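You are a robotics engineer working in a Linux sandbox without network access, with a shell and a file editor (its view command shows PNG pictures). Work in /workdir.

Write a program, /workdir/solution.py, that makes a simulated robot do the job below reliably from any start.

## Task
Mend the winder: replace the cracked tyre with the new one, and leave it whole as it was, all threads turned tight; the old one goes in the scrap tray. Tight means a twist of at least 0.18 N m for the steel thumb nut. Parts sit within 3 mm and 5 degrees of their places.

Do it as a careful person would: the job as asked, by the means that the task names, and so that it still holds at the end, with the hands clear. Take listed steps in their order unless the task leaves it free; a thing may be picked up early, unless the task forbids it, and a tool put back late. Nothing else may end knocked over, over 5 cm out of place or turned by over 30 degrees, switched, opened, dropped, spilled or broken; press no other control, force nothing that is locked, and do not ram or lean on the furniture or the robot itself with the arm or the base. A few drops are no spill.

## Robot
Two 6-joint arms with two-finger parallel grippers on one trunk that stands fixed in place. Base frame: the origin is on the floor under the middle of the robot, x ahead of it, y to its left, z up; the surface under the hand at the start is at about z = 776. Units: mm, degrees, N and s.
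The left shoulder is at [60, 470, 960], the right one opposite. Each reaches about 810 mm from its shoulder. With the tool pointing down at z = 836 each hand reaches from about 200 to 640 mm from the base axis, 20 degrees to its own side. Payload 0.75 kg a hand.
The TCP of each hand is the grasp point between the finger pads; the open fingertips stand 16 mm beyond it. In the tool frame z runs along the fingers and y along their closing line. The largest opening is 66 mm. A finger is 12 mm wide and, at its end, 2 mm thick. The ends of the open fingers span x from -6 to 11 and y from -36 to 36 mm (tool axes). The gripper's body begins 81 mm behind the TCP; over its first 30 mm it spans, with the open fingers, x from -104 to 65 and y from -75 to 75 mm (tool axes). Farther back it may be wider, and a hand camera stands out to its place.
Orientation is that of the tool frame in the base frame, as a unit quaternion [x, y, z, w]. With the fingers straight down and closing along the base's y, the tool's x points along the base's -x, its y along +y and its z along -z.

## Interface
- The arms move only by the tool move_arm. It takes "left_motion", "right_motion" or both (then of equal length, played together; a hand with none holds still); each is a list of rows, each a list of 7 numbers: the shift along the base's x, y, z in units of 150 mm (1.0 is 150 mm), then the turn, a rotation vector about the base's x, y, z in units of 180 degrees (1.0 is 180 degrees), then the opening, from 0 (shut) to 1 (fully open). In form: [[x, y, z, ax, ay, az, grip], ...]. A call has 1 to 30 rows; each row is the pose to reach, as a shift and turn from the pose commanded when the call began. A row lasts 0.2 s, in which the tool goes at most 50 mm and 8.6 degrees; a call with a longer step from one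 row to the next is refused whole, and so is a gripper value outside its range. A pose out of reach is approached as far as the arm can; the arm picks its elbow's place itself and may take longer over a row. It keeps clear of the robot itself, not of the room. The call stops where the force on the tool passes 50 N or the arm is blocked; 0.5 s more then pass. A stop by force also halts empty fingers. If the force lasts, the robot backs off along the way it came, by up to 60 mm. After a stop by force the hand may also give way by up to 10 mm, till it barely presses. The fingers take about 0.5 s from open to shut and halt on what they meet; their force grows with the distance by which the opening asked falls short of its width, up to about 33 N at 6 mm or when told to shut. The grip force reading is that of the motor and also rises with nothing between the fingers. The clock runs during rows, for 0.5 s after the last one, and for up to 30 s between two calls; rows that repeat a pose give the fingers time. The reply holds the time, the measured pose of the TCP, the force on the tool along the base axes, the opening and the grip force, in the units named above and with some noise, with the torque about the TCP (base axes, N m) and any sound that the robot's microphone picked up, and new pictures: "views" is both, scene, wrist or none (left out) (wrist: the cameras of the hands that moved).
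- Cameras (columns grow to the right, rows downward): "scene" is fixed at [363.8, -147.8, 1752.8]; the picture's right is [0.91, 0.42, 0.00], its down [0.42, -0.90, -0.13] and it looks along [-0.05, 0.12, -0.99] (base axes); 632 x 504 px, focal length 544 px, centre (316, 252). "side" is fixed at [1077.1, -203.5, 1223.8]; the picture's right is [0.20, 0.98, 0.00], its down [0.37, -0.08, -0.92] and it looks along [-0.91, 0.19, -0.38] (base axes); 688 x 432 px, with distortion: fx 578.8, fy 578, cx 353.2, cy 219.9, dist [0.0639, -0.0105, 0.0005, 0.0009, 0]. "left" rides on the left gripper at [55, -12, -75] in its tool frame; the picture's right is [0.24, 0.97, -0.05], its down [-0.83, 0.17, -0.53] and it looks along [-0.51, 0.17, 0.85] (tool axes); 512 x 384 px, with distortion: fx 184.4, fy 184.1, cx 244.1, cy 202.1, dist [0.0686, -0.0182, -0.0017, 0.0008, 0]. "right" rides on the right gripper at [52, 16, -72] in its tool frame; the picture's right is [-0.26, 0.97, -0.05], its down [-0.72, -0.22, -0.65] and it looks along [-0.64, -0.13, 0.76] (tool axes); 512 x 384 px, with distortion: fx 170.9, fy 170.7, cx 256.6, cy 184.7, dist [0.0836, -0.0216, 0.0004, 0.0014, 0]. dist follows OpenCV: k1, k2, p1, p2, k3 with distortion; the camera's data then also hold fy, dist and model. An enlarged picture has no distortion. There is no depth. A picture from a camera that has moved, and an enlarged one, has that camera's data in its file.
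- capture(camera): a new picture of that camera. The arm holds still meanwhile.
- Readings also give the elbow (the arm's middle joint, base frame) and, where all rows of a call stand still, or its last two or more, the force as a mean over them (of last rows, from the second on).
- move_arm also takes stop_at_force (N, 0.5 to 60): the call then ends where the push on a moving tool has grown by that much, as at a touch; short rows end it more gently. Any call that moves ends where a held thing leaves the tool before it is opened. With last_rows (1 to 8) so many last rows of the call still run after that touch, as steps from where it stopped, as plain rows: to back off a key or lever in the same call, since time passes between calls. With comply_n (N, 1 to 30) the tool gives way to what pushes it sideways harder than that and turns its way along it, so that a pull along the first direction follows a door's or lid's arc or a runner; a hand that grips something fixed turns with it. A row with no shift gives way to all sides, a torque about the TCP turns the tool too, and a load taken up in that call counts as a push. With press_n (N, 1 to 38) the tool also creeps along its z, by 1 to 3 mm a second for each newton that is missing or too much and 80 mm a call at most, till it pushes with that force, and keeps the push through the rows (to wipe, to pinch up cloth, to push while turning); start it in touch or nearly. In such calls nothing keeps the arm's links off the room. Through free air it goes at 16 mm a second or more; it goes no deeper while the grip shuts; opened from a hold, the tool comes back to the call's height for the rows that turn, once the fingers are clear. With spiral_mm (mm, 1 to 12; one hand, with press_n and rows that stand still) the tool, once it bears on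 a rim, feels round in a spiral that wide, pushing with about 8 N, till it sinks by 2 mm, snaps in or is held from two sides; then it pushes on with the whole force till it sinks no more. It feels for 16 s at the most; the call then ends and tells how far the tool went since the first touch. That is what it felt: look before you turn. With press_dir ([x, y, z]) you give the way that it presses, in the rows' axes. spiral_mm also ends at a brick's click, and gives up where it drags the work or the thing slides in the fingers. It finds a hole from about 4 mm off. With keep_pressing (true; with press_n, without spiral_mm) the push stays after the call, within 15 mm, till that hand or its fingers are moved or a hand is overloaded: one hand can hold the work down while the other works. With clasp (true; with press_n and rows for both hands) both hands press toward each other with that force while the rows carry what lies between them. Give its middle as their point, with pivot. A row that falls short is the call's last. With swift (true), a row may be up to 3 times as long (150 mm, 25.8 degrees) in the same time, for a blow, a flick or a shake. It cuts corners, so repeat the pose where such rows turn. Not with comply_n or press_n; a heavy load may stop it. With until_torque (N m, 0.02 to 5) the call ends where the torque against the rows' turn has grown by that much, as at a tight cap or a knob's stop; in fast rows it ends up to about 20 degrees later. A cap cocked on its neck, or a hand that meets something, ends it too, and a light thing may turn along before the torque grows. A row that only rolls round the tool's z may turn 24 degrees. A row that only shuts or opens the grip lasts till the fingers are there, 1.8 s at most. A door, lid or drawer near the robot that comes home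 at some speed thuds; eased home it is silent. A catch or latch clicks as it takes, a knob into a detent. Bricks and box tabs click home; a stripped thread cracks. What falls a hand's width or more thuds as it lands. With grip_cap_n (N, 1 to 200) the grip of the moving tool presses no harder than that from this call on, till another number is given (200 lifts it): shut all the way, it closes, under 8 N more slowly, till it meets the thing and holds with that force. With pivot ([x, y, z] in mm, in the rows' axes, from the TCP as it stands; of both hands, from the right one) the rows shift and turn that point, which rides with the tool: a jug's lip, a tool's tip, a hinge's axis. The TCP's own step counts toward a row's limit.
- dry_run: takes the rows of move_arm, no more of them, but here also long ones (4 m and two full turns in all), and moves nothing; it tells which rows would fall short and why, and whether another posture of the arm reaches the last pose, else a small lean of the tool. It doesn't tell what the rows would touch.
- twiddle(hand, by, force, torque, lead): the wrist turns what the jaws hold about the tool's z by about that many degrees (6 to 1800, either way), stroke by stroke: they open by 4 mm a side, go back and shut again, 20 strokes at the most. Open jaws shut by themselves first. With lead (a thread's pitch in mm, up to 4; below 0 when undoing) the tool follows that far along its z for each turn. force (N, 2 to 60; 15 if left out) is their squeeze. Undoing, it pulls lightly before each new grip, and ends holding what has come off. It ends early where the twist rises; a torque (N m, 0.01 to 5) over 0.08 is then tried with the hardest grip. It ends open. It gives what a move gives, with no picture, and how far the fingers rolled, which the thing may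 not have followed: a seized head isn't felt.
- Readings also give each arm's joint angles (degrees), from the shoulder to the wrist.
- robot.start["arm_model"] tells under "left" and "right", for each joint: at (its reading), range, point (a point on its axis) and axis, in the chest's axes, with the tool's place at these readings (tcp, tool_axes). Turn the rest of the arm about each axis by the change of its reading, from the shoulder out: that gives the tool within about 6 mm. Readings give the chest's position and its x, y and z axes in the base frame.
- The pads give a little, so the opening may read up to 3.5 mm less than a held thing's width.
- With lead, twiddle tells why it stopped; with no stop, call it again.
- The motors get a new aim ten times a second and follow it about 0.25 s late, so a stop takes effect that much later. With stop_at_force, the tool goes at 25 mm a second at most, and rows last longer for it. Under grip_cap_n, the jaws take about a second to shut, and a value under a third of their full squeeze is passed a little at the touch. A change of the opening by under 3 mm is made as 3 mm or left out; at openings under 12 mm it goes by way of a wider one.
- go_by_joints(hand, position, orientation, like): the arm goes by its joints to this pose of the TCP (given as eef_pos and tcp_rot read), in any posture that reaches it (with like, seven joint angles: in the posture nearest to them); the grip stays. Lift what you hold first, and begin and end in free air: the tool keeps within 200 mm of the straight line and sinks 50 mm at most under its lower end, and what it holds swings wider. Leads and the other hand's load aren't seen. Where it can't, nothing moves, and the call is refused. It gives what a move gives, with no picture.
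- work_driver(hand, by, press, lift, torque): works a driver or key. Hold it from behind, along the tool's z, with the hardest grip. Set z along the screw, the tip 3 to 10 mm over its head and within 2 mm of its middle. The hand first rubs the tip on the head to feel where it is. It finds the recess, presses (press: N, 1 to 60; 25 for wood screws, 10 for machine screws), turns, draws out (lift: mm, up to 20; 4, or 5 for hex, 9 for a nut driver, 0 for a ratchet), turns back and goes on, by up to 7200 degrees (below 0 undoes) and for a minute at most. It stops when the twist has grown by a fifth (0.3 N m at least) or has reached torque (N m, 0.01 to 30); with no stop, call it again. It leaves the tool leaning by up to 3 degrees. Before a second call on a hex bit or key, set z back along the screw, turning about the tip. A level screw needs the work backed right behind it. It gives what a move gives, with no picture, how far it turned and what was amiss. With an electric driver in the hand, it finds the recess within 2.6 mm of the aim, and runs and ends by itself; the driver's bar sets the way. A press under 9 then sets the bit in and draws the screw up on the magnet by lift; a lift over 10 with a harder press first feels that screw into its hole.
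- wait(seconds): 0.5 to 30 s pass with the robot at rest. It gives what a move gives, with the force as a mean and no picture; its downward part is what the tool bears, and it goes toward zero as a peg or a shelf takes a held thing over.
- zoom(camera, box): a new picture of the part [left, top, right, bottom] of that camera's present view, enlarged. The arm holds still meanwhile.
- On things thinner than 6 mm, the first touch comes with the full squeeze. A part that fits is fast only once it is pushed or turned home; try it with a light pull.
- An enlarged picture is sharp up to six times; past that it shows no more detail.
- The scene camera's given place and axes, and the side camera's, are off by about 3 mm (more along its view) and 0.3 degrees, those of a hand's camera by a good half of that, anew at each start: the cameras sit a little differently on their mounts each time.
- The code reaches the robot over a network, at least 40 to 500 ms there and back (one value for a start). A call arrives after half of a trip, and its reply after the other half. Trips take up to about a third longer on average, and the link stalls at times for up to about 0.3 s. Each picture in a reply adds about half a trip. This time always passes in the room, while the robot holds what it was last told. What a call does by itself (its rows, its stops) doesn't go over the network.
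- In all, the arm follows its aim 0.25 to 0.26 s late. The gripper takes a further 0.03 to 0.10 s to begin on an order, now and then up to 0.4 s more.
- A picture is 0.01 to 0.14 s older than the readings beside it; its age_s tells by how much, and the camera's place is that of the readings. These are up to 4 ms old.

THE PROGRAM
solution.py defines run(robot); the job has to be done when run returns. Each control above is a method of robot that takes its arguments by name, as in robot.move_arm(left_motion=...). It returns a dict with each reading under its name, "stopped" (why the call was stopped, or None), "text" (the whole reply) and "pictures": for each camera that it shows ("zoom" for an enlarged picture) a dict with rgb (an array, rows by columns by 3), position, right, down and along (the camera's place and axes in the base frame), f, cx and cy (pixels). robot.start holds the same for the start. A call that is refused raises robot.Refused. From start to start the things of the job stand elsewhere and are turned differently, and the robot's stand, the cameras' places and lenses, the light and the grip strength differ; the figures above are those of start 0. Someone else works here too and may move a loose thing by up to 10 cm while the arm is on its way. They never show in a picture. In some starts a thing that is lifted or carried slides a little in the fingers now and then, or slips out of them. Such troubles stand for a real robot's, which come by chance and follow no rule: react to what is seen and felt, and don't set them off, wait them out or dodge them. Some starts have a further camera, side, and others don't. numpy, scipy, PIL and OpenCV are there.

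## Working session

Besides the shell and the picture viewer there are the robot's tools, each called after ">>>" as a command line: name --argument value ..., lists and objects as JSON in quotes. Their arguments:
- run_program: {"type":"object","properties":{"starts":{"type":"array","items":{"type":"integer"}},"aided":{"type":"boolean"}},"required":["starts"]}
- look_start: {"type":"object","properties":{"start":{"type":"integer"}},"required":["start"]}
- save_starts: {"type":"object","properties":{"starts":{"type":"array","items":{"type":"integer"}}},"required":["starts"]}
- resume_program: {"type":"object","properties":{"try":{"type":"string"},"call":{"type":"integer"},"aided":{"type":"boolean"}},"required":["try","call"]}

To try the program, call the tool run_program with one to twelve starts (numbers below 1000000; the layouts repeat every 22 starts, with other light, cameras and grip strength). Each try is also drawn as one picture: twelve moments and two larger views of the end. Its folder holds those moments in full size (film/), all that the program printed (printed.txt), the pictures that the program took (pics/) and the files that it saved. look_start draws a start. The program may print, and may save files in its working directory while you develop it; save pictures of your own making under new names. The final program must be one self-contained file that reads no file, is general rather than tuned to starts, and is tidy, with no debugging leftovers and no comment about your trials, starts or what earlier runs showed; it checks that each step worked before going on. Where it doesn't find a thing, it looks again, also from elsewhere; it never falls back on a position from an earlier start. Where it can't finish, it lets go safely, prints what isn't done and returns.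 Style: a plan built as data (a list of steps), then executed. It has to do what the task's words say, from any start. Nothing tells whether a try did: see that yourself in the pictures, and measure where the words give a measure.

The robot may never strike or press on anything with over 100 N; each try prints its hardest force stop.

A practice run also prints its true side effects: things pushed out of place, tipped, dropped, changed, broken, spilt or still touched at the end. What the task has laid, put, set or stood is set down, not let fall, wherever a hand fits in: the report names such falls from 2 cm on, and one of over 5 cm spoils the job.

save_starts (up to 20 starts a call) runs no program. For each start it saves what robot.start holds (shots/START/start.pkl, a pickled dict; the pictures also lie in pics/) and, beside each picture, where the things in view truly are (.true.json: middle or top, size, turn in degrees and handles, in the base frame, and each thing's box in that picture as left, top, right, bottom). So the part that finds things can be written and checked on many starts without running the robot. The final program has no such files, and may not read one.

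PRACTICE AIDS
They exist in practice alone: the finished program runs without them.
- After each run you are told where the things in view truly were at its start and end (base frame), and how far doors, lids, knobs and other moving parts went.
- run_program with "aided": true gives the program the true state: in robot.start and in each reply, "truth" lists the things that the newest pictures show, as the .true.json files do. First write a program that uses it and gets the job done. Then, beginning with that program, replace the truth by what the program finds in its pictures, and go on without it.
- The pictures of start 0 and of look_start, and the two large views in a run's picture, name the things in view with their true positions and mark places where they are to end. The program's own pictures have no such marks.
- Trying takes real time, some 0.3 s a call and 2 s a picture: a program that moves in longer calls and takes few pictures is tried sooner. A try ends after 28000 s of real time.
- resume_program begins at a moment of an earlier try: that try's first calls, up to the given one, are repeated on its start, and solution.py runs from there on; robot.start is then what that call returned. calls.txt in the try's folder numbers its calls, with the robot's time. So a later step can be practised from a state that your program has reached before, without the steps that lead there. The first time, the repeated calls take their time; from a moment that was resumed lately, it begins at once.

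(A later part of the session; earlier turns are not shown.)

```bash
cd /workdir && cat src/20_fit.py src/30_chain.py; cat build.sh; cat dev/rec.py dev/sum.py dev/fv.py dev/ed.py
```

```text
# ---------------------------------------------------------------- pictures and outline fitting

class View:
    """A picture with its camera, and the bodies (solid, pose) that screen part of it."""

    def __init__(self, picture, screens=()):
        self.rgb = np.asarray(picture["rgb"])
        self.size = np.array(self.rgb.shape[1::-1])
        self.eye = np.array(picture["position"], float)
        axes = np.array([picture["right"], picture["down"], picture["along"]], float).T
        self.R = Rotation.from_matrix(axes).as_matrix()
        self.f = np.array([picture["f"], picture.get("fy", picture["f"])], float)
        self.centre = np.array([picture["cx"], picture["cy"]], float) - 0.5
        self.dist = np.array(picture.get("dist", np.zeros(5)), float)
        self.screens = list(screens)
        self.smooth = cv2.GaussianBlur(self.rgb.astype(np.float32), (0, 0), 0.8)

    def project(self, points):
        c = (np.asarray(points, float) - self.eye) @ self.R
        depth = np.maximum(c[..., 2], 1e-3)
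        x, y = c[..., 0] / depth, c[..., 1] / depth
        k1, k2, p1, p2, k3 = self.dist
        r2 = np.minimum(x * x + y * y, 3.0)
        gain = 1 + r2 * (k1 + r2 * (k2 + r2 * k3))
        bend = 2 * np.clip(p1 * y + p2 * x, -0.1, 0.1)
        uv = np.stack([x * (gain + bend) + p2 * r2, y * (gain + bend) + p1 * r2], -1)
        return uv * self.f + self.centre

    def inside(self, uv, margin=3):
        return np.all((uv > margin) & (uv < self.size - 1 - margin), axis=-1)

    def shows(self, points):
        shown = self.inside(self.project(points))
        for solid, where in self.screens:
            shown[shown] = ~solid.hides(apply(inv(where), points[shown]), apply(inv(where), self.eye))
        return shown

    def pixels_per_mm(self, point):
        return self.f[0] / max((point - self.eye) @ self.R[:, 2], 1.0)

    def sample(self, uv):
        uv = np.clip(uv, -1e4, 1e4).astype(np.float32)
        return cv2.remap(self.smooth, uv[..., 0], uv[..., 1], cv2.INTER_LINEAR,
                         borderMode=cv2.BORDER_REPLICATE)


def log_colour(rgb):
    """Brightness, warmth and redness on a log scale, where light and colour cast only add a constant."""
    return np.log(np.asarray(rgb, np.float32) + 20) @ OPPONENT


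class Solid:
    """A convex body, perhaps with a bore.

    Its edges are rows of point, tangent and two face normals. Its contrast, where known, is
    the change of log colour on leaving it across its outline.
    """
    bore = 0.0
    rounding = 0.0
    creases = False
    contrast = ANY

    def flanks(self, eye):
        return np.zeros((0, 3)), np.zeros((0, 3))

    def outline(self, eye):
        """Points and tangents of the edges that show from the eye."""
        point, tangent, a, b = np.moveaxis(self.edges, 1, 0)
        sight = unit(eye - point)
        facing_a, facing_b = (a * sight).sum(1) > 0, (b * sight).sum(1) > 0
        rim = facing_a != facing_b
        out = unit(np.cross(tangent, sight))
        flip = np.where((out * (a + b)).sum(1) < 0, -1.0, 1.0)[:, None]
        out, tangent = out * flip, tangent * flip
        point = point + self.rounding * (np.where(rim[:, None], out, unit(a + b)) - a - b)
        keep = rim | (facing_a & facing_b & self.creases)
        flank, along = self.flanks(eye)
        return np.vstack([point[keep], flank]), np.vstack([tangent[keep], along])

    def hides(self, points, eye):
        way = eye - points
        room = self.offsets - 0.15 - 0.45 * self.rounding - points @ self.normals.T
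        rate = way @ self.normals.T
        at = room / np.where(np.abs(rate) < 1e-9, 1e-9, rate)
        enter = np.where(rate <= -1e-9, at, 0).max(1).clip(0)
        leave = np.where(rate > -1e-9, at, 1).min(1).clip(max=1)
        hit = enter < leave
        if self.bore:
            ends = [norm((points + t[:, None] * way)[:, :2] - self.at, axis=1) for t in (enter, leave)]
            hit &= np.maximum(*ends) > self.bore + 0.15 + 0.45 * self.rounding
        return hit


class Drum(Solid):
    """An upright cylinder or ring."""
    RIDGES = (-1, 1)        # its upright lines, as shares of the half of its side that shows

    def __init__(self, radius, foot, top, at=(0, 0), bore=0.0, rounding=0.0, creases=False, contrast=ANY):
        self.radius, self.foot, self.top, self.at = radius, foot, top, np.array(at, float)
        self.bore, self.rounding, self.creases, self.contrast = bore, rounding, creases, contrast
        edges = []
        for r, side in [(radius, 1)] + [(bore, -1)] * (bore > 0):
            out = circle(int(12 + 3 * r))
            for z, face in ((top, UP), (foot, -UP)):
                edges.append(np.stack([out * r + [*at, z], np.cross(UP, out), out * side, out * 0 + face], 1))
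        self.edges = np.vstack(edges)
        out = circle(40)
        self.normals = np.vstack([out, UP, -UP])
        self.offsets = np.r_[radius + out[:, :2] @ self.at, top, -foot]

    def flanks(self, eye):
        towards = eye[:2] - self.at
        if norm(towards) < 1.2 * self.radius:
            return super().flanks(eye)
        spread = np.degrees(np.arccos(self.radius / norm(towards)))
        heights = np.arange(self.foot + self.rounding + 1, self.top - self.rounding, 2.5)
        points = [turn(UP, heading(towards) + s * spread)[:, 0] * self.radius + [*self.at, z]
                  for s in self.RIDGES for z in heights]
        return np.reshape(points, (-1, 3)), np.outer(np.repeat(np.sign(self.RIDGES), len(heights)), UP)


class Knurl(Drum):
    RIDGES = np.linspace(-1, 1, 14)


class Block(Solid):
    def __init__(self, low, high, rounding=0.0, pitch=3.0, contrast=ANY):
        self.rounding, self.contrast = rounding, contrast
        self.low, self.high = np.array(low, float), np.array(high, float)
        axes, edges = np.eye(3), []
        for i, s, t in itertools.product(range(3), (-1, 1), (-1, 1)):
            j, k = (i + 1) % 3, (i + 2) % 3
            for along in np.arange(low[i] + rounding + 1, high[i] - rounding - 0.5, pitch):
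                point = np.where(s * axes[j] + t * axes[k] > 0, self.high, self.low)
                point[i] = along
                edges.append([point, axes[i], s * axes[j], t * axes[k]])
        self.edges = np.array(edges)
        self.normals = np.vstack([axes, -axes])
        self.offsets = np.r_[self.high, -self.low]


class Hull(Solid):
    """A body without an outline: it only hides things or stands in their way."""
    edges = np.zeros((0, 4, 3))

    def __init__(self, corners):
        planes = ConvexHull(corners).equations
        self.normals, self.offsets = planes[:, :3], -planes[:, 3]

    def distance(self, points):
        return (points @ self.normals.T - self.offsets).max(1).min()


class Taper(Hull):
    """The body between two polygons, of which the first is its free end."""

    def __init__(self, end, root, contrast):
        end, root = np.array(end, float), np.array(root, float)
        super().__init__(np.vstack([end, root]))
        self.contrast = contrast
        sides = unit(np.cross(np.roll(root, -1, 0) - root, root - end))
        sides *= np.sign(((root - root.mean(0)) * sides).sum(1))[:, None]
        cap = unit(end.mean(0) - root.mean(0))
        lines = [(end[i], root[i], sides[i - 1], sides[i]) for i in range(len(end))]
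        lines += [(end[i - 1], end[i], sides[i - 1], cap) for i in range(len(end))]
        self.edges = np.array([[p + d * unit(q - p), unit(q - p), a, b]
                               for p, q, a, b in lines for d in np.arange(0.8, norm(q - p) - 0.5, 0.8)])


def circle(count):
    a = np.arange(count) * 2 * np.pi / count
    return np.stack([np.cos(a), np.sin(a), 0 * a], 1)


def visible_outline(view, solids, T):
    """The outline points of a body at pose T that the view shows: points, tangents, solid numbers."""
    eye = apply(inv(T), view.eye)
    parts = [solid.outline(eye) for solid in solids]
    points, tangents = (np.vstack([part[i] for part in parts]) for i in (0, 1))
    owner = np.concatenate([np.full(len(part[0]), i) for i, part in enumerate(parts)])
    keep = view.shows(apply(T, points))
    for solid in solids:
        keep &= ~solid.hides(points, eye)
    return points[keep], tangents[keep], owner[keep]


def in_picture(view, T, points, tangents):
    """Pixels of outline points, the outline's outward normals there, and how much of it each stands for."""
    uv = view.project(apply(T, points))
    along = unit(view.project(apply(T, points + 0.2 * tangents)) - uv)
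    sight = unit(apply(inv(T), view.eye) - points)
    return uv, along[:, ::-1] * [-1, 1], norm(np.cross(tangents, sight), axis=1)


def edge_offsets(view, uv, normals, contrasts, reach):
    """For each outline pixel the way along its normal to the likeliest edge, and that edge's weight."""
    steps = np.arange(-int(2 * reach) - 3, int(2 * reach) + 4)
    line = uv[:, None] + steps[None, :, None] * normals[:, None]
    beside = (normals[:, ::-1] * [1, -1])[:, None]
    left, middle, right = (view.sample(line + k * beside) for k in (-1.2, 0, 1.2))
    profile = (left + middle + right) / 3
    level = ndimage.maximum_filter1d(profile, 9, axis=1) + ndimage.minimum_filter1d(profile, 9, axis=1) + 40
    change = (profile[:, 2:] - profile[:, :-2]) / level[:, 1:-1] @ OPPONENT
    slope = np.where(contrasts.any(1)[:, None], np.einsum("psk,pk->ps", change, contrasts).clip(0),
                     norm(change, axis=2))
    before, here, after = slope[:, :-2], slope[:, 1:-1], slope[:, 2:]
    steps = steps[2:-2]
    askew = 1.5 * norm((right - left) / level @ OPPONENT, axis=2)[:, 2:-2]
    weight = here ** 2 / (here ** 2 + askew ** 2 + EDGE_SLOPE ** 2) * ((here >= before) & (here > after))
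    best = np.argmax(weight * here ** 0.3 * np.exp(-0.5 * (steps / reach) ** 2), axis=1)
    pick = np.arange(len(uv)), best
    bulge = np.maximum(2 * here[pick] - before[pick] - after[pick], 1e-6)
    return steps[best] + np.clip((after[pick] - before[pick]) / (2 * bulge), -0.5, 0.5), weight[pick]


def edge_directions(colour, faint):
    """Cosine and sine of twice the slope's direction, fading out where the slope is faint."""
    gx, gy = (cv2.Sobel(colour, cv2.CV_32F, *order, scale=1 / 8) for order in ((1, 0), (0, 1)))
    xx, xy, yy = (gx * gx).sum(2), (gx * gy).sum(2), (gy * gy).sum(2)
    return np.dstack([xx - yy, 2 * xy]) / (xx + yy + faint ** 2)[..., None]


def likely_shifts(view, solids, T, radius, count):
    """Poses, shifted across the view by up to the radius, where the outline lies best on edges."""
    points, tangents, _ = visible_outline(view, solids, T)
    if len(points) < 12:
        return [T]
    every = max(1, len(points) // 300)
    uv, normals, lengths = in_picture(view, T, points[::every], tangents[::every])
    scale = view.pixels_per_mm(apply(T, points.mean(0)))
    step = max(1.0, radius * scale / 22)
    colour = cv2.GaussianBlur(log_colour(view.smooth), (0, 0), 0.4 * step)
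    fields = cv2.GaussianBlur(edge_directions(colour, 1.6 * EDGE_SLOPE), (0, 0), 0.7 * step + 0.5)
    span = np.arange(-radius * scale, radius * scale + 0.1, step)
    shifts = np.stack(np.meshgrid(span, span), -1)
    spots = (uv[:, None] + shifts.reshape(1, -1, 2)).astype(np.float32)
    found = cv2.remap(fields, spots[..., 0], spots[..., 1], cv2.INTER_LINEAR)
    wanted = np.stack([normals[:, 0] ** 2 - normals[:, 1] ** 2, 2 * normals[:, 0] * normals[:, 1]], 1)
    score = np.einsum("psk,pk->s", found, wanted * lengths[:, None]).reshape(shifts.shape[:2])
    peaks = score == ndimage.maximum_filter(score, 5)
    best = shifts[peaks][np.argsort(-score[peaks])[:count]]
    return [pose(view.R[:, :2] @ shift / scale) @ T for shift in best]


def refine(view, solids, T, freedom, reaches):
    """Move a body's pose until its outline lies on the picture's edges.

    freedom holds the spreads that the pose is allowed: three shifts in mm along the body's
    axes, three turns in degrees about them, and its size in percent. The fit's support is the
    share of the outline that has found edges; weakest is the same for its worst side.
    """
    freedom, moved = np.maximum(freedom, 1e-4), np.zeros(7)
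    contrasts = np.array([solid.contrast for solid in solids], float)

    def changed(d):
        return T @ pose(d[:3], turn(d[3:6], 1) * (1 + d[6] / 100))

    for reach in reaches:
        points, tangents, owner = visible_outline(view, solids, T)
        if len(points) < 12:
            return Fit(T, 0.0, 0.0, 0)
        uv, normals, lengths = in_picture(view, T, points, tangents)
        offset, weight = edge_offsets(view, uv, normals, contrasts[owner], reach)
        J = np.stack([((view.project(apply(changed(0.01 * e), points)) - uv) * normals).sum(1) / 0.01
                      for e in np.eye(7)], 1)
        d = np.zeros(7)
        for spread in (1.0, 0.6, 0.4, 0.4):
            w = lengths * weight / (1 + ((offset - J @ d) / (spread * reach)) ** 2) ** 2 / reach ** 2
            d = np.linalg.solve((J.T * w) @ J + np.diag(freedom ** -2.0),
                                (J.T * w) @ offset - moved / freedom ** 2)
        T, moved = changed(d), moved + d
    good = weight * np.exp(-0.5 * ((offset - J @ d) / 1.2) ** 2)
    sides = (normals @ circle(12)[:, :2].T > 0.7) * lengths[:, None]
    return Fit(T, good @ lengths / lengths.sum(), np.min((good @ sides + 0.2) / (sides.sum(0) + 1)), lengths.sum())


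def fit(view, solids, T, freedom, search=0.0, tries=3):
    """The best fit of a body to a view, from a guess that may be off by the search radius."""
    fits = [refine(view, solids, T, freedom, NARROW)]
    if search:
        fits += [refine(view, solids, guess, freedom, reaches)
                 for guess in likely_shifts(view, solids, T, search, tries) for reaches in (NARROW, WIDE)]
    return max(fits, key=lambda f: f.support)


def merit(found):
    """How much of the picture a fit explains, beyond what chance would."""
    return (found.support + found.weakest - 0.45) * found.length


# ---------------------------------------------------------------- arms

TIPS = pose((0, 0, FINGERTIP))


class Chain:
    """An arm's kinematics, in the frame of its readings. Angles are in degrees."""
    JOINTS = [0, 1, 3, 4, 5, 6]
    WEIGHTS = np.array([1, 1, 1, 5, 5, 5.0])

    def __init__(self, start, side):
        model = start["arm_model"][side]
        chest = pose(start["chest position"], np.array(start["chest axes"], float).T)
        self.at = np.array(model["at"], float)[self.JOINTS]
        self.range = np.array(model["range"], float)[self.JOINTS]
        self.points = apply(chest, np.array(model["point"])[self.JOINTS])
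        self.axes = unit(np.array(model["axis"], float)[self.JOINTS] @ chest[:3, :3].T)
        tool_axes = Rotation.from_matrix(np.array(model["tool_axes"], float).T).as_matrix()
        self.tool = chest @ pose(model["tcp"], tool_axes)
        self.shoulder = self.points[1]
        self.stretch = norm(self.points[2] - self.shoulder) + norm(self.points[4] - self.points[2])
        self.roll_sense = np.sign(self.axes[5] @ self.tool[:3, 2])
        self.hand = norm(self.tool[:3, 3] - self.points[4])

    def forward(self, q):
        """The tool's pose and its Jacobian."""
        T, axes, points = np.eye(4), [], []
        for axis, point, degrees in zip(self.axes, self.points, q - self.at):
            axes.append(T[:3, :3] @ axis)
            points.append(apply(T, point))
            R = turn(axis, degrees)
            T = T @ pose(point - R @ point, R)
        T = T @ self.tool
        return T, np.vstack([np.radians(np.cross(axes, T[:3, 3] - points)).T, np.transpose(axes)])

    def inverse(self, T, q):
        q = np.array(q, float)
        for _ in range(40):
            now, J = self.forward(q)
            error = difference(T, now) * self.WEIGHTS
            if norm(error) < 0.005:
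                break
            J = J * self.WEIGHTS[:, None]
            step = np.linalg.solve(J.T @ J + 1e-3 * np.eye(6), J.T @ error)
            q += step * min(1.0, 15 / np.abs(step).max())
        return q

    def small_step(self, q, change, stiffness, damping):
        """The joints' moves for a small change of pose; a low stiffness lets the tool's turn give way."""
        weights = np.repeat([1.0, stiffness], 3)
        J = self.forward(q)[1] * weights[:, None]
        return np.linalg.solve(J.T @ J + np.diag(np.ones(6) * damping) ** 2, J.T @ (change * weights))

    def spare_reach(self, T):
        return self.stretch - norm(apply(T, (0, 0, -self.hand)) - self.shoulder)

    def wrist_angles(self, T):
        """Roughly how far this pose twists the forearm, bends the wrist and rolls it."""
        way = apply(T, (0, 0, -self.hand)) - self.shoulder
        level = unit((-way[1], way[0], 0))
        forearm = turn(level, np.degrees(np.arccos(min(norm(way) / self.stretch, 1)))) @ way
        hinge = cross(forearm, T[:3, 2])
        return angle(level, hinge), angle(forearm, T[:3, 2]), angle(hinge, T[:3, 1])

    def within_reach(self, T):
        """The pose, leaning outwards about the fingertips as far as the arm's length demands."""
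        tips = pose(apply(T, (0, 0, FINGERTIP)))
        lean = tips @ pose(R=turn(unit(np.cross(tips[:3, 3] - self.shoulder, UP)), 0.25)) @ inv(tips)
        for _ in range(200):
            if self.spare_reach(T) > 5:
                break
            T = lean @ T
        return T
#!/bin/bash
# build.sh [final] | [STOP_AT] [resume-run step]
cd /workdir
if [ "$1" = final ]; then cat src/*.py > solution.py; else
{ cat src/*.py; echo "STOP_AT=${1:-99}"; if [ -n "$2" ]; then echo "RESUME=('$2',$3)"; grep "^== $3 " runs/$2/trace.txt >&2; else echo "RESUME=None"; fi; cat dev/rec.py $EXTRA; } > solution.py; fi
python3 -c "exec(open('solution.py').read())"
# ---- dev recorder ----
import pickle as _pk, traceback as _tb, sys as _sys, os as _os, time as _time
np.set_printoptions(precision=1,suppress=True,linewidth=250)
_LOG=None
def _log(*a): print(*a,file=_LOG,flush=True)
class _Rec:
    def __init__(s,robot):
        s._r=robot; s.start=robot.start; s.Refused=robot.Refused; s.log=[('start',{},s._pack(robot.start))]; s.n=0; s.truth={}
    def _pack(s,r):
        if not isinstance(r,dict): return r
        r=dict(r)
        r['pictures']={c:{**p,'rgb':None} for c,p in (r.get('pictures') or {}).items()}
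        return r
    def __getattr__(s,n):
        f=getattr(s._r,n)
        def g(**k):
            try: r=f(**k)
            except s.Refused as e: _log('REFUSED',n,e); raise
            s.n+=1; s.log.append((n,k,s._pack(r)))
            for t in r.get('truth') or []: s.truth[t['name']]=t
            if r.get('stopped'): _log('      STOP',r['stopped'])
            for l in r['text'].split('\n'):
                if 'sound' in l or 'heard' in l: _log('      SOUND',l)
            return r
        return g
_FITS=[]
def _wrap(cls,name,after):
    f=getattr(cls,name)
    def g(self,*a,**k):
        n=REC.n
        r=f(self,*a,**k); t=after(self,r,n,*a,**k)
        if t: _log(f'{REC.n:4d} {name}',*t)
        return r
    setattr(cls,name,g)
def _rel(T):
    W=M.winder if M.winder is not None else pose()
    return f'{T[:3,3]-W[:3,3]} tilt {np.degrees(T[:2,2])}'
def _st(a): return f"{a.side[0]} {_rel(a.tool)} j6 {a.joints[5]:.0f} F{a.reading('ft_force')} tw {a.twist():.2f} w {a.width} sp {a.chain.spare_reach(a.read):.0f}"
_fit=fit
def fit(view,solids,T,freedom,*a,**k):
    r=_fit(view,solids,T,freedom,*a,**k);who=_sys._getframe(1).f_code.co_name
    for d in(2,3,4):
        if who in('match','<genexpr>','<listcomp>'):who=_sys._getframe(d).f_code.co_name
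    if who=='recognise' and _FITS and _FITS[-1]['n']==REC.n:
        if _FITS[-1]['merit']<merit(r):_FITS[-1].update(pose=r.pose,support=r.support,merit=merit(r))
        return r
    if not hasattr(view,'png'): view.png=cv2.imencode('.png',view.rgb)[1]
    _FITS.append(dict(n=REC.n,who=who,view={k:v for k,v in view.__dict__.items() if k not in('rgb','smooth')},solids=solids,T=T,freedom=freedom,a=a,k=k,pose=r.pose,support=r.support,merit=merit(r)))
    _log(f'{REC.n:4d}    fit#{len(_FITS)-1} {who} {r.support:.2f} {r.weakest:.2f} n{r.length:.0f} moved {(inv(T)@r.pose)[:3,3]} {rotvec(sized(r.pose,1/norm(r.pose[:3,0]))[:3,:3]@sized(T,1/norm(T[:3,0]))[:3,:3].T)}')
    return r
def _hold(a): H=inv(a.hold);return f'in hand {H[:3,3]} {np.degrees(H[:2,2])}'
_wrap(Arm,'settle',lambda s,r,n,g,*a:(REC.n-n,'calls miss',difference(g,s.tool),_st(s)))
_wrap(Arm,'travel',lambda s,r,n,*g,**k:('miss',difference(g[-1],s.tool),_st(s)))
_wrap(Arm,'creep',lambda s,r,n,*g,**k:(REC.n-n,'calls left %.1f'%r,_st(s)))
_wrap(Arm,'roll',lambda s,r,n,*g,**k:('%.0f'%r,_st(s)))
_wrap(Arm,'wring',lambda s,r,n,*g,**k:(_st(s),))
_wrap(Arm,'set_grip',lambda s,r,n,*g,**k:(_st(s),s.reading('finger_force')))
_wrap(Bench,'sight',lambda s,r,n,a,*g,**k:('err',a.error,'W',s.winder[:3,3],'%.1f'%heading(s.winder[:,0])))
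_wrap(Bench,'calibrate',lambda s,r,n,a:REC.n>n and ('table %.1f size %.3f'%(s.table,s.size),'mount',a.mount[:3,3]))
_wrap(Arm,'calibrate_camera',lambda a,r,n:('mount',a.mount[:3,3]))
_wrap(Bench,'inspect_load',lambda s,r,n,a:(_hold(a),_rel(a.tool@inv(a.hold))))
_wrap(Bench,'gauge',lambda s,r,n,*a:(_rel(r.pose),'level %.2f'%s.level_of(r.pose)))
_wrap(Planner,'best_grasp',lambda s,r,n,p,*a,**k:(r[0].side,r[1:],p.name,_rel(s.place_of(p)),'%.0f'%angle(s.place_of(p)[:3,2],UP),_tr(p.name)))
_wrap(Arm,'bear',lambda s,r,n,f:(f,_st(s)))
_wrap(Bench,'recognise',lambda s,r,n,v,p,*a:(p.name,None if r is None else (apply(r.pose,p.middle),'%.0f'%angle(r.pose[:3,2],UP),'%.2f %.2f'%r[1:3]),_tr(p.name)))
def _tr(name): return [('TRUE',t.get('centre'),t.get('tilt')) for k,t in REC.truth.items() if name in k]
def _state(m):
    ps=list(m.parts.values())
    return dict(m={k:v for k,v in m.__dict__.items() if k not in('robot','arms','fixed','parts','body','main','nut')},fixed={k:{a:b for a,b in v.__dict__.items() if a not in('smooth','png')} for k,v in m.fixed.items()},
        arms=[{k:(v.name if k=='load' and v else v) for k,v in a.__dict__.items() if k not in('robot','chain','lens','reply')} for a in m.arms],
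        main=m.arms.index(m.main) if m.__dict__.get('main') else None,
        parts={p.name:{k:v for k,v in p.__dict__.items() if k in('pose','level')} for p in ps})
_carry=carry_out;_CK={}
def carry_out(m,step):
    global M;M=m;i=_PLAN.index(step)
    _CK[i]=(REC.n,_pk.dumps(_state(m)));_log(f'== {i} {step.what} call {REC.n}');t=_time.process_time()
    if i==STOP_AT: raise SystemExit
    r=_carry(m,step);_log('   cpu %.0f'%(_time.process_time()-t))
    for k,t in REC.truth.items():
        if k in('steel thumb nut','brass clamp disc','cracked tyre','new tyre','table bobbin winder') and (not step.parts or step.parts[0] in k or 'winder' in k):_log('   truth',k,t.get('centre'),t.get('yaw'),t.get('tilt'))
    return r
_print=print
def print(*a,**k):
    _print(*a,**k)
    if 'file' not in k:_log('!!',REC.n,*a)
_run=run;_PLAN=list(PLAN)
def run(robot):
    global REC,_LOG,Mender
    _LOG=open('trace.txt','w');REC=rec=_Rec(robot);first=dict(robot.start)
    try:
        if RESUME:
            first,ck=_pk.load(open(f'/workdir/runs/{RESUME[0]}/ck.pkl','rb'));rec.n,st=ck[RESUME[1]];st=_pk.loads(st)
            now,rec.start=rec.start,first;m=Mender(rec);m.__dict__.update(st['m'])
            for a,d in zip(m.arms,st['arms']):
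                a.__dict__.update(d);a.load=m.parts.get(a.load);a.reply=now if 'left_eef_pos' in now else None
            if m.arms[0].reply is None:
                r=rec.wait(seconds=.5)
                for a in m.arms:a.reply=r
            for k,d in st['fixed'].items():m.fixed[k].__dict__.update(d);m.fixed[k].smooth=cv2.GaussianBlur(d['rgb'].astype(np.float32),(0,0),.8)
            if st.get('main') is not None:m.main=m.arms[st['main']]
            for n,d in st['parts'].items():m.parts[n].__dict__.update(d)
            PLAN[:]=_PLAN[RESUME[1]:];Mender=lambda r:m
        _run(rec)
    except SystemExit: pass
    except Exception: print(_tb.format_exc())
    finally:
        _pk.dump(rec.log,open('log.pkl','wb'));_pk.dump((first,_CK),open('ck.pkl','wb'))
        plain=lambda s:(type(s).__name__,s.__dict__)
        for f in _FITS:f['solids']=[plain(s) for s in f['solids']];f['view']['screens']=[(plain(s),w) for s,w in f['view']['screens']]
        _pk.dump(_FITS,open('fits.pkl','wb'))
# sum.py RUNNO : one line per start
import sys,glob,re,pickle,numpy as np
for d in sorted(glob.glob(f'/workdir/runs/{int(sys.argv[1]):03d}_start*'),key=lambda d:int(d.split('start')[-1])):
    tr=open(d+'/trace.txt').read()
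    W=[(np.array(eval(a)),float(b)) for a,b in re.findall(r'truth table bobbin winder (\[.*?\]) (\S+)',tr)]
    st=[int(x) for x in re.findall(r'== \d+ .* call (\d+)',tr)]
    print(d.split('/')[-1],'calls',np.diff(st),'drift',[int(np.linalg.norm(w[0]-W[0][0])) for w in W[1:2]+W[7:10]],W and W[-1][1]-W[0][1],'cpu',sum(map(int,re.findall(r'cpu (\d+)',tr))))
    for l in tr.split('\n'):
        if (l.startswith('!!') and 'is mended' not in l) or 'SOUND' in l or 'REFUSED' in l or 'INJECT' in l or ('STOP' in l and 'torque grew' not in l):print('     ',l.strip()[:170])
# fv.py run fit# fit# ... : draws recorded fits
import sys;sys.path.insert(0,'/workdir/dev')
from util import *
import util
def solid(t):
    s=object.__new__(getattr(util,t[0]));s.__dict__.update(t[1]);return s
_C={}
def fits(run):
    if run not in _C:_C[run]=pickle.load(open(f'/workdir/runs/{run}/fits.pkl','rb'))
    return _C[run]
def getfit(run,i):
    f=dict(fits(run)[i]);v=object.__new__(View);v.__dict__.update(f['view']);v.rgb=cv2.imdecode(v.png,1)
    v.smooth=cv2.GaussianBlur(v.rgb.astype(np.float32),(0,0),.8);v.screens=[(solid(s),w) for s,w in v.screens]
    f['view']=v;f['solids']=[solid(s) for s in f['solids']];return f
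if __name__=='__main__':
    ims=[];raw=False
    for a in sys.argv[1:]:
        if a=='raw':raw=not raw
        elif 'start' in a:run=a
        else:
            f=getfit(run,int(a));ims.append(draw(f['view'],[] if raw else [(f['solids'],f['pose'])],2,f"{run} #{a} {f['who']} {f['support']:.2f}"))
    c=1 if len(ims)==1 else 2 if len(ims)<5 else 3 if len(ims)<10 else 4
    sheet(ims,c,min(1000,1500//c))
import re
def sub(f,a,b,n=1):
    p='/workdir/'+f;s=open(p).read()
    assert s.count(a)>=1,(f,a)
    assert n==0 or s.count(a)==n,(f,a,s.count(a))
    open(p,'w').write(s.replace(a,b))
def between(f,a,b,new):
    p='/workdir/'+f;s=open(p).read();i=s.index(a);j=s.index(b,i)
    open(p,'w').write(s[:i]+new+s[j:])
```

```bash
cd /workdir && for d in runs/02[789]_start*; do echo -n "$(basename $d): "; grep -h "calibrate_camera" $d/trace.txt | sed -e 's/ *[0-9]* *fit#\([0-9]*\) calibrate_camera/#\1/' -e 's/ \[-*0\. .*$//' -e 's/.*calibrate_camera mount.*/|/' | tr '\n' ' '; echo; done | cut -c1-260
```

```text
027_start110: #3 0.91 0.20 n132 moved [-2.9 -1.1  2.8] #4 0.86 0.20 n125 moved [-3.3 -1.2  3.7] | #52 0.94 0.20 n129 moved [ 3.7 -0.9 -2.1] [ 0. -0. -0.] #53 0.88 0.20 n121 moved [ 3.4 -0.8 -1.2] [ 0. -0. -0.] | 
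027_start111: #3 0.92 0.20 n131 moved [ 2.4  0.7 -2. ] [ 0. -0. -0.] #4 0.90 0.20 n124 moved [ 2.1  0.8 -1.5] [ 0. -0. -0.] | #70 0.77 0.20 n131 moved [-1.  -2.1  0.7] #71 0.78 0.20 n124 moved [-1.3 -2.2  1.4] | 
027_start112: #3 0.98 0.20 n129 moved [ 0.1 -1.3 -0.3] #4 0.94 0.20 n121 moved [-0.1 -1.4  0.3] | #46 0.85 0.20 n132 moved [-2.   1.4 -0.7] [ 0. -0. -0.] #47 0.94 0.20 n125 moved [-2.2  1.4 -0.2] [ 0. -0. -0.] | 
027_start113: #3 0.93 0.20 n128 moved [-0.7  1.4  4.2] [ 0. -0. -0.] #4 0.72 0.20 n123 moved [1.  0.2 0.6] | #48 0.93 0.20 n131 moved [-2.4  0.5  1.9] #49 0.86 0.20 n124 moved [-2.3  0.5  1.6] | 
027_start114: #3 0.95 0.20 n130 moved [-1.8 -1.1  2.5] #4 0.81 0.20 n122 moved [-1.9 -1.   2.8] | 
027_start115: #3 0.91 0.20 n131 moved [ 0.2 -0.7  0.7] #4 0.83 0.20 n124 moved | #67 0.75 0.20 n130 moved [-0.9  0.3  0.2] [ 0. -0. -0.] #68 0.68 0.04 n123 moved [-0.4 -0.2 -0.8] [ 0. -0. -0.] | 
027_start116: #3 0.96 0.20 n132 moved [-1.1 -1.   0.4] #4 0.86 0.20 n125 moved [-1.2 -1.   0.6] | #64 0.87 0.20 n128 moved [ 0.3 -0.3  1.7] #65 0.84 0.20 n121 moved [ 0.2 -0.3  2.1] | 
027_start117: #3 0.93 0.20 n128 moved [ 2.9  0.2 -1.8] [ 0. -0. -0.] #4 0.87 0.20 n120 moved [ 2.9  0.2 -2. ] [ 0. -0. -0.] | #48 0.94 0.20 n131 moved [ 0.3 -1.8 -1.9] [ 0.  0. -0.] #49 0.78 0.20 n124 moved [ 0.4 -1.7 -2. ] | 
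027_start118: #3 0.96 0.20 n130 moved [-0.8 -1.1  0.1] #4 0.87 0.20 n122 moved [-0.9 -1.1  0.4] | #44 0.87 0.20 n130 moved [ 0.6 -1.  -1.3] [ 0. -0. -0.] #45 0.93 0.20 n123 moved [ 0.4 -1.  -1. ] [ 0. -0. -0.] | 
027_start119: #3 0.96 0.20 n128 moved [-0.3  1.2 -0.2] #4 0.88 0.20 n124 moved | #37 0.87 0.20 n133 moved [-1.7 -1.3 -0.3] [ 0. -0. -0.] #38 0.89 0.20 n126 moved [-1.6 -1.3 -0.7] [ 0. -0. -0.] | 
027_start120: #3 0.90 0.20 n129 moved [ 0.5 -1.1 -1. ] [ 0. -0. -0.] #4 0.87 0.20 n123 moved [ 0.4 -1.1 -0.7] [ 0. -0. -0.] | #51 0.92 0.20 n129 moved [-4.1 -0.6  3. ] #52 0.68 0.20 n124 moved [-1.8  1.  -2. ] | 
028_start121: #3 0.97 0.20 n132 moved [ 0.1 -2.9  0.3] #4 0.86 0.20 n125 moved [-0.1 -2.9  0.7] | 
028_start122: #3 0.84 0.20 n130 moved [-4.  -1.3  1.2] #4 0.88 0.20 n123 moved [-4.2 -1.3  1.8] | #35 0.88 0.20 n130 moved [-1.7 -1.1  2.2] [ 0. -0. -0.] #36 0.88 0.20 n123 moved [-1.9 -1.1  2.7] [ 0. -0. -0.] | 
028_start123: #3 0.98 0.20 n130 moved [-0.1  0.3  2.5] [ 0.  0. -0.] #4 0.98 0.20 n122 moved [-0.3  0.3  3. ] | 
028_start124: #3 0.80 0.20 n129 moved [-1.1 -3.2  2.1] #4 0.78 0.20 n121 moved [-1.1 -3.2  2.5] | 
028_start125: #3 0.77 0.20 n131 moved [-0.1  0.5 -0.5] [ 0. -0. -0.] #4 0.88 0.20 n124 moved [-0.1  0.5 -0.4] [ 0. -0. -0.] | #39 0.66 0.15 n131 moved [-1.2  1.3 -0.1] #40 0.66 0.18 n123 moved [-1.5  0.4  0.7] | 
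028_start126: #3 0.96 0.20 n132 moved [ 3.7 -1.7 -1.8] [ 0. -0. -0.] #4 0.95 0.20 n124 moved [ 3.7 -1.7 -1.9] [ 0. -0. -0.] | #59 0.92 0.20 n130 moved [-1.8  0.3  2.9] #60 0.92 0.20 n123 moved [-1.6  0.3  2.8] | 
028_start127: #3 0.86 0.20 n130 moved #4 0.87 0.20 n123 moved [-0.1 -3.4  2.4] | #46 0.89 0.20 n132 moved [ 1.4 -1.  -1.8] [ 0. -0. -0.] #47 0.86 0.20 n125 moved [ 1.4 -0.9 -1.7] [ 0. -0. -0.] | 
028_start128: #3 0.80 0.20 n129 moved [ 2.1 -2.5 -2.5] [ 0. -0. -0.] #4 0.85 0.20 n124 moved [ 1.8 -2.4 -1.6] [ 0. -0. -0.] | #52 0.98 0.20 n130 moved [-1.2  0.1  1.8] #53 0.94 0.20 n123 moved [-1.5  0.   2.6] | 
028_start129: #3 0.84 0.20 n132 moved [ 0.7 -1.4  0.7] #4 0.88 0.20 n125 moved [ 0.6 -1.4  1.1] | #52 0.94 0.20 n130 moved [-1.7 -0.5  0.6] [ 0. -0. -0.] #53 0.88 0.20 n123 moved [-1.8 -0.5  0.9] [ 0. -0. -0.] | 
028_start130: #3 0.95 0.20 n129 moved [-2.4  0.5  5.1] #4 0.88 0.20 n122 moved [-2.5  0.5  5.2] | #55 0.82 0.20 n128 moved [ 1.3 -2.   1.9] [ 0. -0. -0.] #56 0.82 0.20 n121 moved [ 1.3 -2.   2.1] [ 0. -0. -0.] | 
028_start131: #3 0.96 0.20 n130 moved [ 1.1 -2.5  0. ] [ 0. -0. -0.] #4 0.96 0.20 n125 moved [ 0.9 -2.5  0.4] [ 0. -0. -0.] | #48 0.96 0.20 n131 moved [-1.1 -0.1  0.3] [ 0.  0. -0.] #49 0.83 0.20 n123 moved [-1.3 -0.2  0.8] [ 0.  0. -0.] | 
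029_start123: #3 0.98 0.20 n130 moved [-0.1  0.3  2.5] [ 0.  0. -0.] #4 0.98 0.20 n122 moved [-0.3  0.3  3. ] | #55 0.76 0.20 n129 moved [-0.3  0.7 -0. ] [ 0. -0. -0.] #56 0.80 0.20 n121 moved [-0.5  0.8  0.6] [ 0. -0. -0.] | 
029_start220: #3 0.87 0.20 n130 moved [-1.6 -0.3  1.5] #4 0.89 0.20 n122 moved [-1.7 -0.3  1.8] | #52 0.86 0.20 n131 moved [ 2.2 -1.3 -2.7] #53 0.86 0.20 n124 moved [ 2.1 -1.3 -2.5] | 
029_start221: #3 0.85 0.20 n131 moved [ 0.6 -2.3 -2.4] [ 0. -0. -0.] #4 0.84 0.20 n125 moved [ 0.5 -2.2 -2.1] [ 0. -0. -0.] | #61 0.66 0.18 n130 moved [ 0.7 -2.  -0.8] [ 0. -0.  0.] #62 0.70 0.20 n121 moved [-0.1 -3.2  1.1] [ 0.  0. -0.] | 
029_start222: #3 0.83 0.20 n130 moved [ 0.6 -1.2  2.2] #4 0.83 0.20 n123 moved [ 0.6 -1.2  2.5] | #48 0.87 0.20 n130 moved [ 3.1 -1.6  0.3] #49 0.97 0.20 n122 moved [ 3.  -1.6  0.5] [ 0. -0. -0.] | 
029_start223: #3 0.95 0.20 n130 moved [-0.9 -0.   3.2] [ 0. -0. -0.] #4 0.89 0.20 n123 moved [-1.  -0.   3.3] [ 0. -0. -0.] | #46 0.96 0.20 n131 moved [ 1.6 -1.3  1.4] #47 0.93 0.20 n123 moved [ 1.4 -1.3  1.7] | 
029_start224: #3 0.96 0.20 n129 moved [-1.8 -0.4  0.6] #4 0.84 0.20 n122 moved [-1.9 -0.4  0.8] | 
029_start225: #3 0.80 0.20 n133 moved [ 0.5 -1.7 -2.2] #4 0.83 0.20 n126 moved [ 0.5 -1.7 -2.1] | #59 0.83 0.20 n131 moved [-1.   1.1 -1. ] [ 0. -0. -0.] #60 0.80 0.20 n124 moved [-1.1  1.2 -0.8] [ 0. -0. -0.] | 
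029_start226: #3 0.84 0.20 n131 moved [-1.8  2.   0.9] #4 0.78 0.20 n124 moved [-1.8  1.9  1.2] | #61 0.93 0.20 n129 moved [ 0.7 -0.3  0.9] [ 0.  0. -0.] #62 0.83 0.20 n122 moved [ 0.6 -0.3  1.2] [ 0. -0. -0.] | 
029_start227: #3 0.94 0.20 n131 moved [-1.  -0.5  2.3] [ 0. -0. -0.] #4 0.91 0.20 n124 moved [-1.1 -0.5  2.6] [ 0. -0. -0.] | #50 0.92 0.20 n132 moved [ 0.4  0.3 -1. ] #51 0.87 0.20 n125 moved [ 0.3  0.3 -0.7] | 
029_start228: #3 0.96 0.20 n129 moved [-0.3 -1.4  1.5] #4 0.86 0.20 n121 moved [-0.4 -1.4  1.8] | #44 0.78 0.20 n130 moved #45 0.84 0.20 n123 moved [-0.1 -0.6  0.6] [ 0. -0. -0.] | 
029_start229: #3 0.91 0.20 n129 moved [-2.4 -0.3  3.3] #4 0.81 0.20 n122 moved [-2.3 -0.3  3.2] | #55 0.85 0.20 n129 moved [ 1.6  1.9 -0.1] [ 0. -0. -0.] #56 0.93 0.20 n122 moved [1.5 1.9 0.1] [ 0. -0. -0.] | 
029_start230: #3 0.90 0.20 n129 moved [ 1.8  0.  -1. ] [ 0. -0. -0.] #4 0.86 0.20 n122 moved [ 1.7  0.1 -0.6] [ 0. -0. -0.] | #53 0.68 0.20 n132 moved [-2.7  0.7 -0.4] [ 0. -0.  0.] #54 0.70 0.20 n124 moved [-3.5 -0.4  1.4] [ 0.  0. -0.] | 
```

```bash
cd /workdir && for d in runs/02[789]_start*; do echo "$(basename $d): $(grep -h "best_grasp" $d/trace.txt | sed -e 's/ *[0-9]* best_grasp \(.\)[a-z]* (\(.*\), \(.*\)) \(.\)[a-z]* \(.\).*/\4\5:\1\2,\3/' | tr '\n' ' ')"; done; cat dev/util.py
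```

```text
027_start110: cd:r72,-28 cd:r72,-24 ct:l0,20 ct:l0,20 nt:r0,0 nt:r0,0 cd:r-64,0 cd:r88,-4 tn:r0,0 tn:r0,0 
027_start111: cd:l8,20 cd:l8,20 ct:l32,0 ct:l32,0 nt:r0,8 nt:r0,8 cd:l-16,-4 cd:l0,0 tn:l0,0 tn:l0,0 
027_start112: cd:r8,16 cd:r-8,16 ct:l0,20 ct:l0,20 nt:r0,4 nt:r56,4 cd:r-56,0 cd:r0,-4 tn:r0,0 tn:r0,0 
027_start113: cd:l0,28 cd:l0,28 ct:r0,12 ct:r8,16 nt:l0,4 nt:l88,0 cd:l32,4 cd:l64,4 tn:l0,0 tn:l0,0 
027_start114: cd:r-16,-24 cd:r-16,-24 ct:r0,0 ct:r0,0 nt:r0,20 nt:r-56,44 cd:r-88,0 cd:r64,-4 tn:r0,0 tn:r0,0 
027_start115: cd:r-16,16 cd:r-16,16 ct:r0,0 ct:r0,0 nt:l0,12 nt:l0,20 nt:l0,12 nt:l0,12 cd:r16,0 cd:r16,0 tn:r0,0 tn:r0,0 
027_start116: cd:r-16,-24 cd:r-16,-24 cd:r-16,-24 cd:r-16,-24 ct:r0,0 ct:r0,0 nt:l8,-4 nt:l8,-4 cd:r0,0 cd:r0,0 tn:r0,0 tn:r0,0 
027_start117: cd:l0,20 cd:l0,28 ct:r0,24 ct:r0,24 nt:l0,0 nt:l0,0 cd:l0,0 cd:l24,0 tn:l0,0 tn:l0,0 
027_start118: cd:r64,-24 cd:r16,16 ct:l0,20 ct:l0,20 nt:r0,0 nt:r0,0 cd:r-32,0 cd:r-56,0 tn:r0,0 tn:r-40,0 
027_start119: cd:l8,28 cd:l-8,24 ct:r0,0 ct:r0,0 nt:l0,20 nt:l24,20 cd:r-24,0 cd:r-16,0 tn:r0,0 tn:r0,0 
027_start120: cd:l8,24 cd:l80,-28 ct:l0,0 ct:l0,0 nt:r0,0 nt:r0,0 cd:l-56,4 cd:l-56,0 cd:l-16,8 cd:l-24,8 cd:l-24,8 cd:l-24,8 tn:l0,0 tn:l0,0 
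028_start121: cd:r-8,24 cd:r-8,24 ct:r0,0 ct:r0,0 nt:r0,36 nt:r0,32 cd:r0,0 cd:r16,0 tn:r0,0 tn:r-8,4 
028_start122: cd:l-16,28 cd:l-8,28 ct:l0,8 ct:l0,8 nt:r0,4 nt:r-32,-16 nt:r0,4 nt:r-32,28 cd:r40,0 cd:r48,4 tn:r88,0 tn:r0,0 
028_start123: tn:r-56,0 tn:r0,0 tn:r0,0 tn:r0,0 tn:r0,0 tn:r0,0 tn:r0,0 tn:r0,0 tn:r0,0 tn:r0,0 tn:r0,0 tn:r0,0 tn:r0,0 tn:r0,0 tn:r0,0 tn:r0,0 tn:r0,0 tn:r0,0 tn:r0,0 tn:r0,0 
028_start124: cd:r-16,24 cd:r-16,24 ct:r0,0 ct:r0,0 nt:r0,16 nt:r-8,12 cd:r24,0 cd:r32,0 tn:r0,0 tn:r-16,4 tn:r0,0 tn:r-24,4 
028_start125: cd:r16,32 cd:r0,32 cd:r0,32 cd:r0,32 cd:l-8,24 cd:l8,28 ct:r0,32 ct:r0,32 nt:l0,8 nt:l0,8 cd:l0,0 cd:l16,0 tn:l0,0 tn:l24,4 
028_start126: cd:l8,20 cd:l8,20 ct:l-8,4 ct:l-8,4 nt:r0,12 nt:r0,12 cd:l16,0 cd:l48,4 tn:l0,0 tn:l48,4 
028_start127: cd:r96,-32 cd:r8,20 ct:l0,12 ct:l0,12 nt:r0,0 nt:r0,0 cd:r0,0 cd:r0,0 cd:r24,4 cd:r16,0 tn:r0,0 tn:r0,0 
028_start128: cd:l16,20 cd:l0,20 ct:r0,20 ct:r0,16 nt:l0,0 nt:l0,0 cd:l0,0 cd:l24,0 cd:l0,0 cd:l24,0 tn:l0,0 tn:l0,0 
028_start129: cd:r-16,24 cd:r-16,24 ct:l0,12 ct:l0,12 nt:r0,0 nt:r-88,-20 cd:r0,0 cd:r-16,0 tn:r0,0 tn:r0,0 
028_start130: cd:r0,16 cd:r0,16 ct:r0,0 ct:r0,0 nt:l-16,32 nt:l0,32 cd:r-16,0 cd:r-32,0 tn:r0,0 tn:r0,0 
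028_start131: cd:l0,20 cd:l88,-28 ct:r0,20 ct:r0,20 nt:l0,0 nt:l-96,20 cd:l32,-4 cd:l-8,0 cd:l-72,-8 cd:l88,-8 tn:l0,0 tn:l0,0 
029_start123: cd:r0,4 cd:r0,4 ct:r0,4 ct:r0,4 nt:l0,12 nt:l0,12 cd:r0,4 cd:r-8,4 tn:r0,0 tn:r-16,8 tn:r0,0 tn:r0,0 
029_start220: cd:r0,0 cd:r0,0 ct:l0,20 ct:l0,16 nt:r0,0 nt:r-24,-36 cd:r-16,0 cd:r-16,0 tn:r0,0 tn:r0,0 
029_start221: cd:l0,0 cd:l0,0 ct:l0,0 ct:l0,0 nt:r0,12 nt:r-40,-32 nt:r8,-20 nt:r8,-20 nt:r8,-20 nt:r8,-20 
029_start222: cd:r0,4 cd:r0,4 ct:l0,20 ct:l0,20 nt:r0,4 nt:r56,4 cd:r-56,8 cd:r-88,4 tn:r-48,4 tn:r-80,4 
029_start223: cd:l0,4 cd:l0,4 ct:r0,12 ct:r0,12 nt:l0,4 nt:l0,4 cd:l0,4 cd:l24,4 tn:l0,0 tn:l0,0 
029_start224: cd:r0,0 cd:r0,0 ct:r0,0 ct:r0,0 nt:r0,20 nt:r128,-32 cd:r8,0 cd:r40,0 tn:r0,0 tn:r0,0 
029_start225: cd:r0,0 cd:r0,0 ct:r0,0 ct:r0,0 nt:l0,12 nt:l0,12 cd:r-16,0 cd:r-8,0 tn:r0,0 tn:r0,0 
029_start226: cd:r0,0 cd:r0,0 ct:r0,0 ct:r0,0 nt:l8,-4 nt:l8,-4 cd:r0,0 cd:r0,0 tn:r0,0 tn:r0,0 
029_start227: cd:l0,0 cd:l0,0 ct:r0,24 ct:r0,24 nt:l0,0 nt:l0,0 cd:l24,0 cd:l56,0 tn:l0,0 tn:l0,0 
029_start228: cd:r0,0 cd:r0,0 ct:l0,20 ct:l0,20 nt:r0,0 nt:r32,28 cd:r-40,0 cd:r-72,4 tn:r0,0 tn:r-32,4 
029_start229: cd:r0,0 cd:r0,0 ct:r0,0 ct:r0,0 nt:l0,20 nt:l-136,-28 cd:r-24,0 cd:r-32,0 tn:r0,0 tn:r-24,4 
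029_start230: cd:l0,0 cd:l0,0 ct:l0,0 ct:l0,0 nt:r0,0 nt:r0,0 cd:l16,0 cd:l24,4 tn:l0,0 tn:l0,0 
import pickle,glob,json,sys,time
for f in sorted(glob.glob('/workdir/src/*.py')): exec(compile(open(f).read(),f,'exec'))
np.set_printoptions(precision=2,suppress=True,linewidth=200)
def load(run,st='*'):
    d=glob.glob(f'/workdir/runs/{int(run):03d}_start{st}')[0]
    L=pickle.load(open(d+'/log.pkl','rb'))
    for n,k,r in L:
        if isinstance(r,dict):
            for p in r.get('pictures',{}).values(): p['rgb']=cv2.imdecode(p['rgb'],1)
    return L
def tool(r,S): return pose(r[S+'_eef_pos'],Rotation.from_quat(r[S+'_tcp_rot']).as_matrix())
def draw(view,items,k=2,text='',crop=None):
    im=cv2.resize(np.ascontiguousarray(view.rgb[:,:,::-1]),None,fx=k,fy=k,interpolation=cv2.INTER_CUBIC)
    for (solids,T),col in zip(items,[(0,255,0),(255,0,255),(0,255,255),(0,0,255)]):
        p,t,o=visible_outline(view,solids,T)
        for u in (view.project(apply(T,p))+.5)*k-.5: cv2.circle(im,(int(u[0]*8),int(u[1]*8)),6,col,-1,cv2.LINE_AA,3)
    if crop is not None: im=np.ascontiguousarray(im[int(crop[1]*k):int(crop[3]*k),int(crop[0]*k):int(crop[2]*k)])
    cv2.putText(im,text,(5,22),0,.7,(0,255,255),2)
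    return im
def sheet(ims,cols=3,w=640,out='/workdir/m.png',ratio=.75):
    h=int(w*ratio);o=[]
    for im in ims:
        k=min(w/im.shape[1],h/im.shape[0]);im=cv2.resize(im,None,fx=k,fy=k,interpolation=cv2.INTER_AREA)
        c=np.zeros((h,w,3),np.uint8);c[:im.shape[0],:im.shape[1]]=im[:h,:w];o.append(c)
    while len(o)%cols:o.append(o[0]*0)
    cv2.imwrite(out,np.vstack([np.hstack(o[j:j+cols]) for j in range(0,len(o),cols)]))
```

```bash
cd /workdir && python3 dev/fv.py 027_start113 4 027_start115 67 68 027_start120 52 028_start125 39 40 029_start221 61 62 029_start230 53
```

```text
(no output)
```

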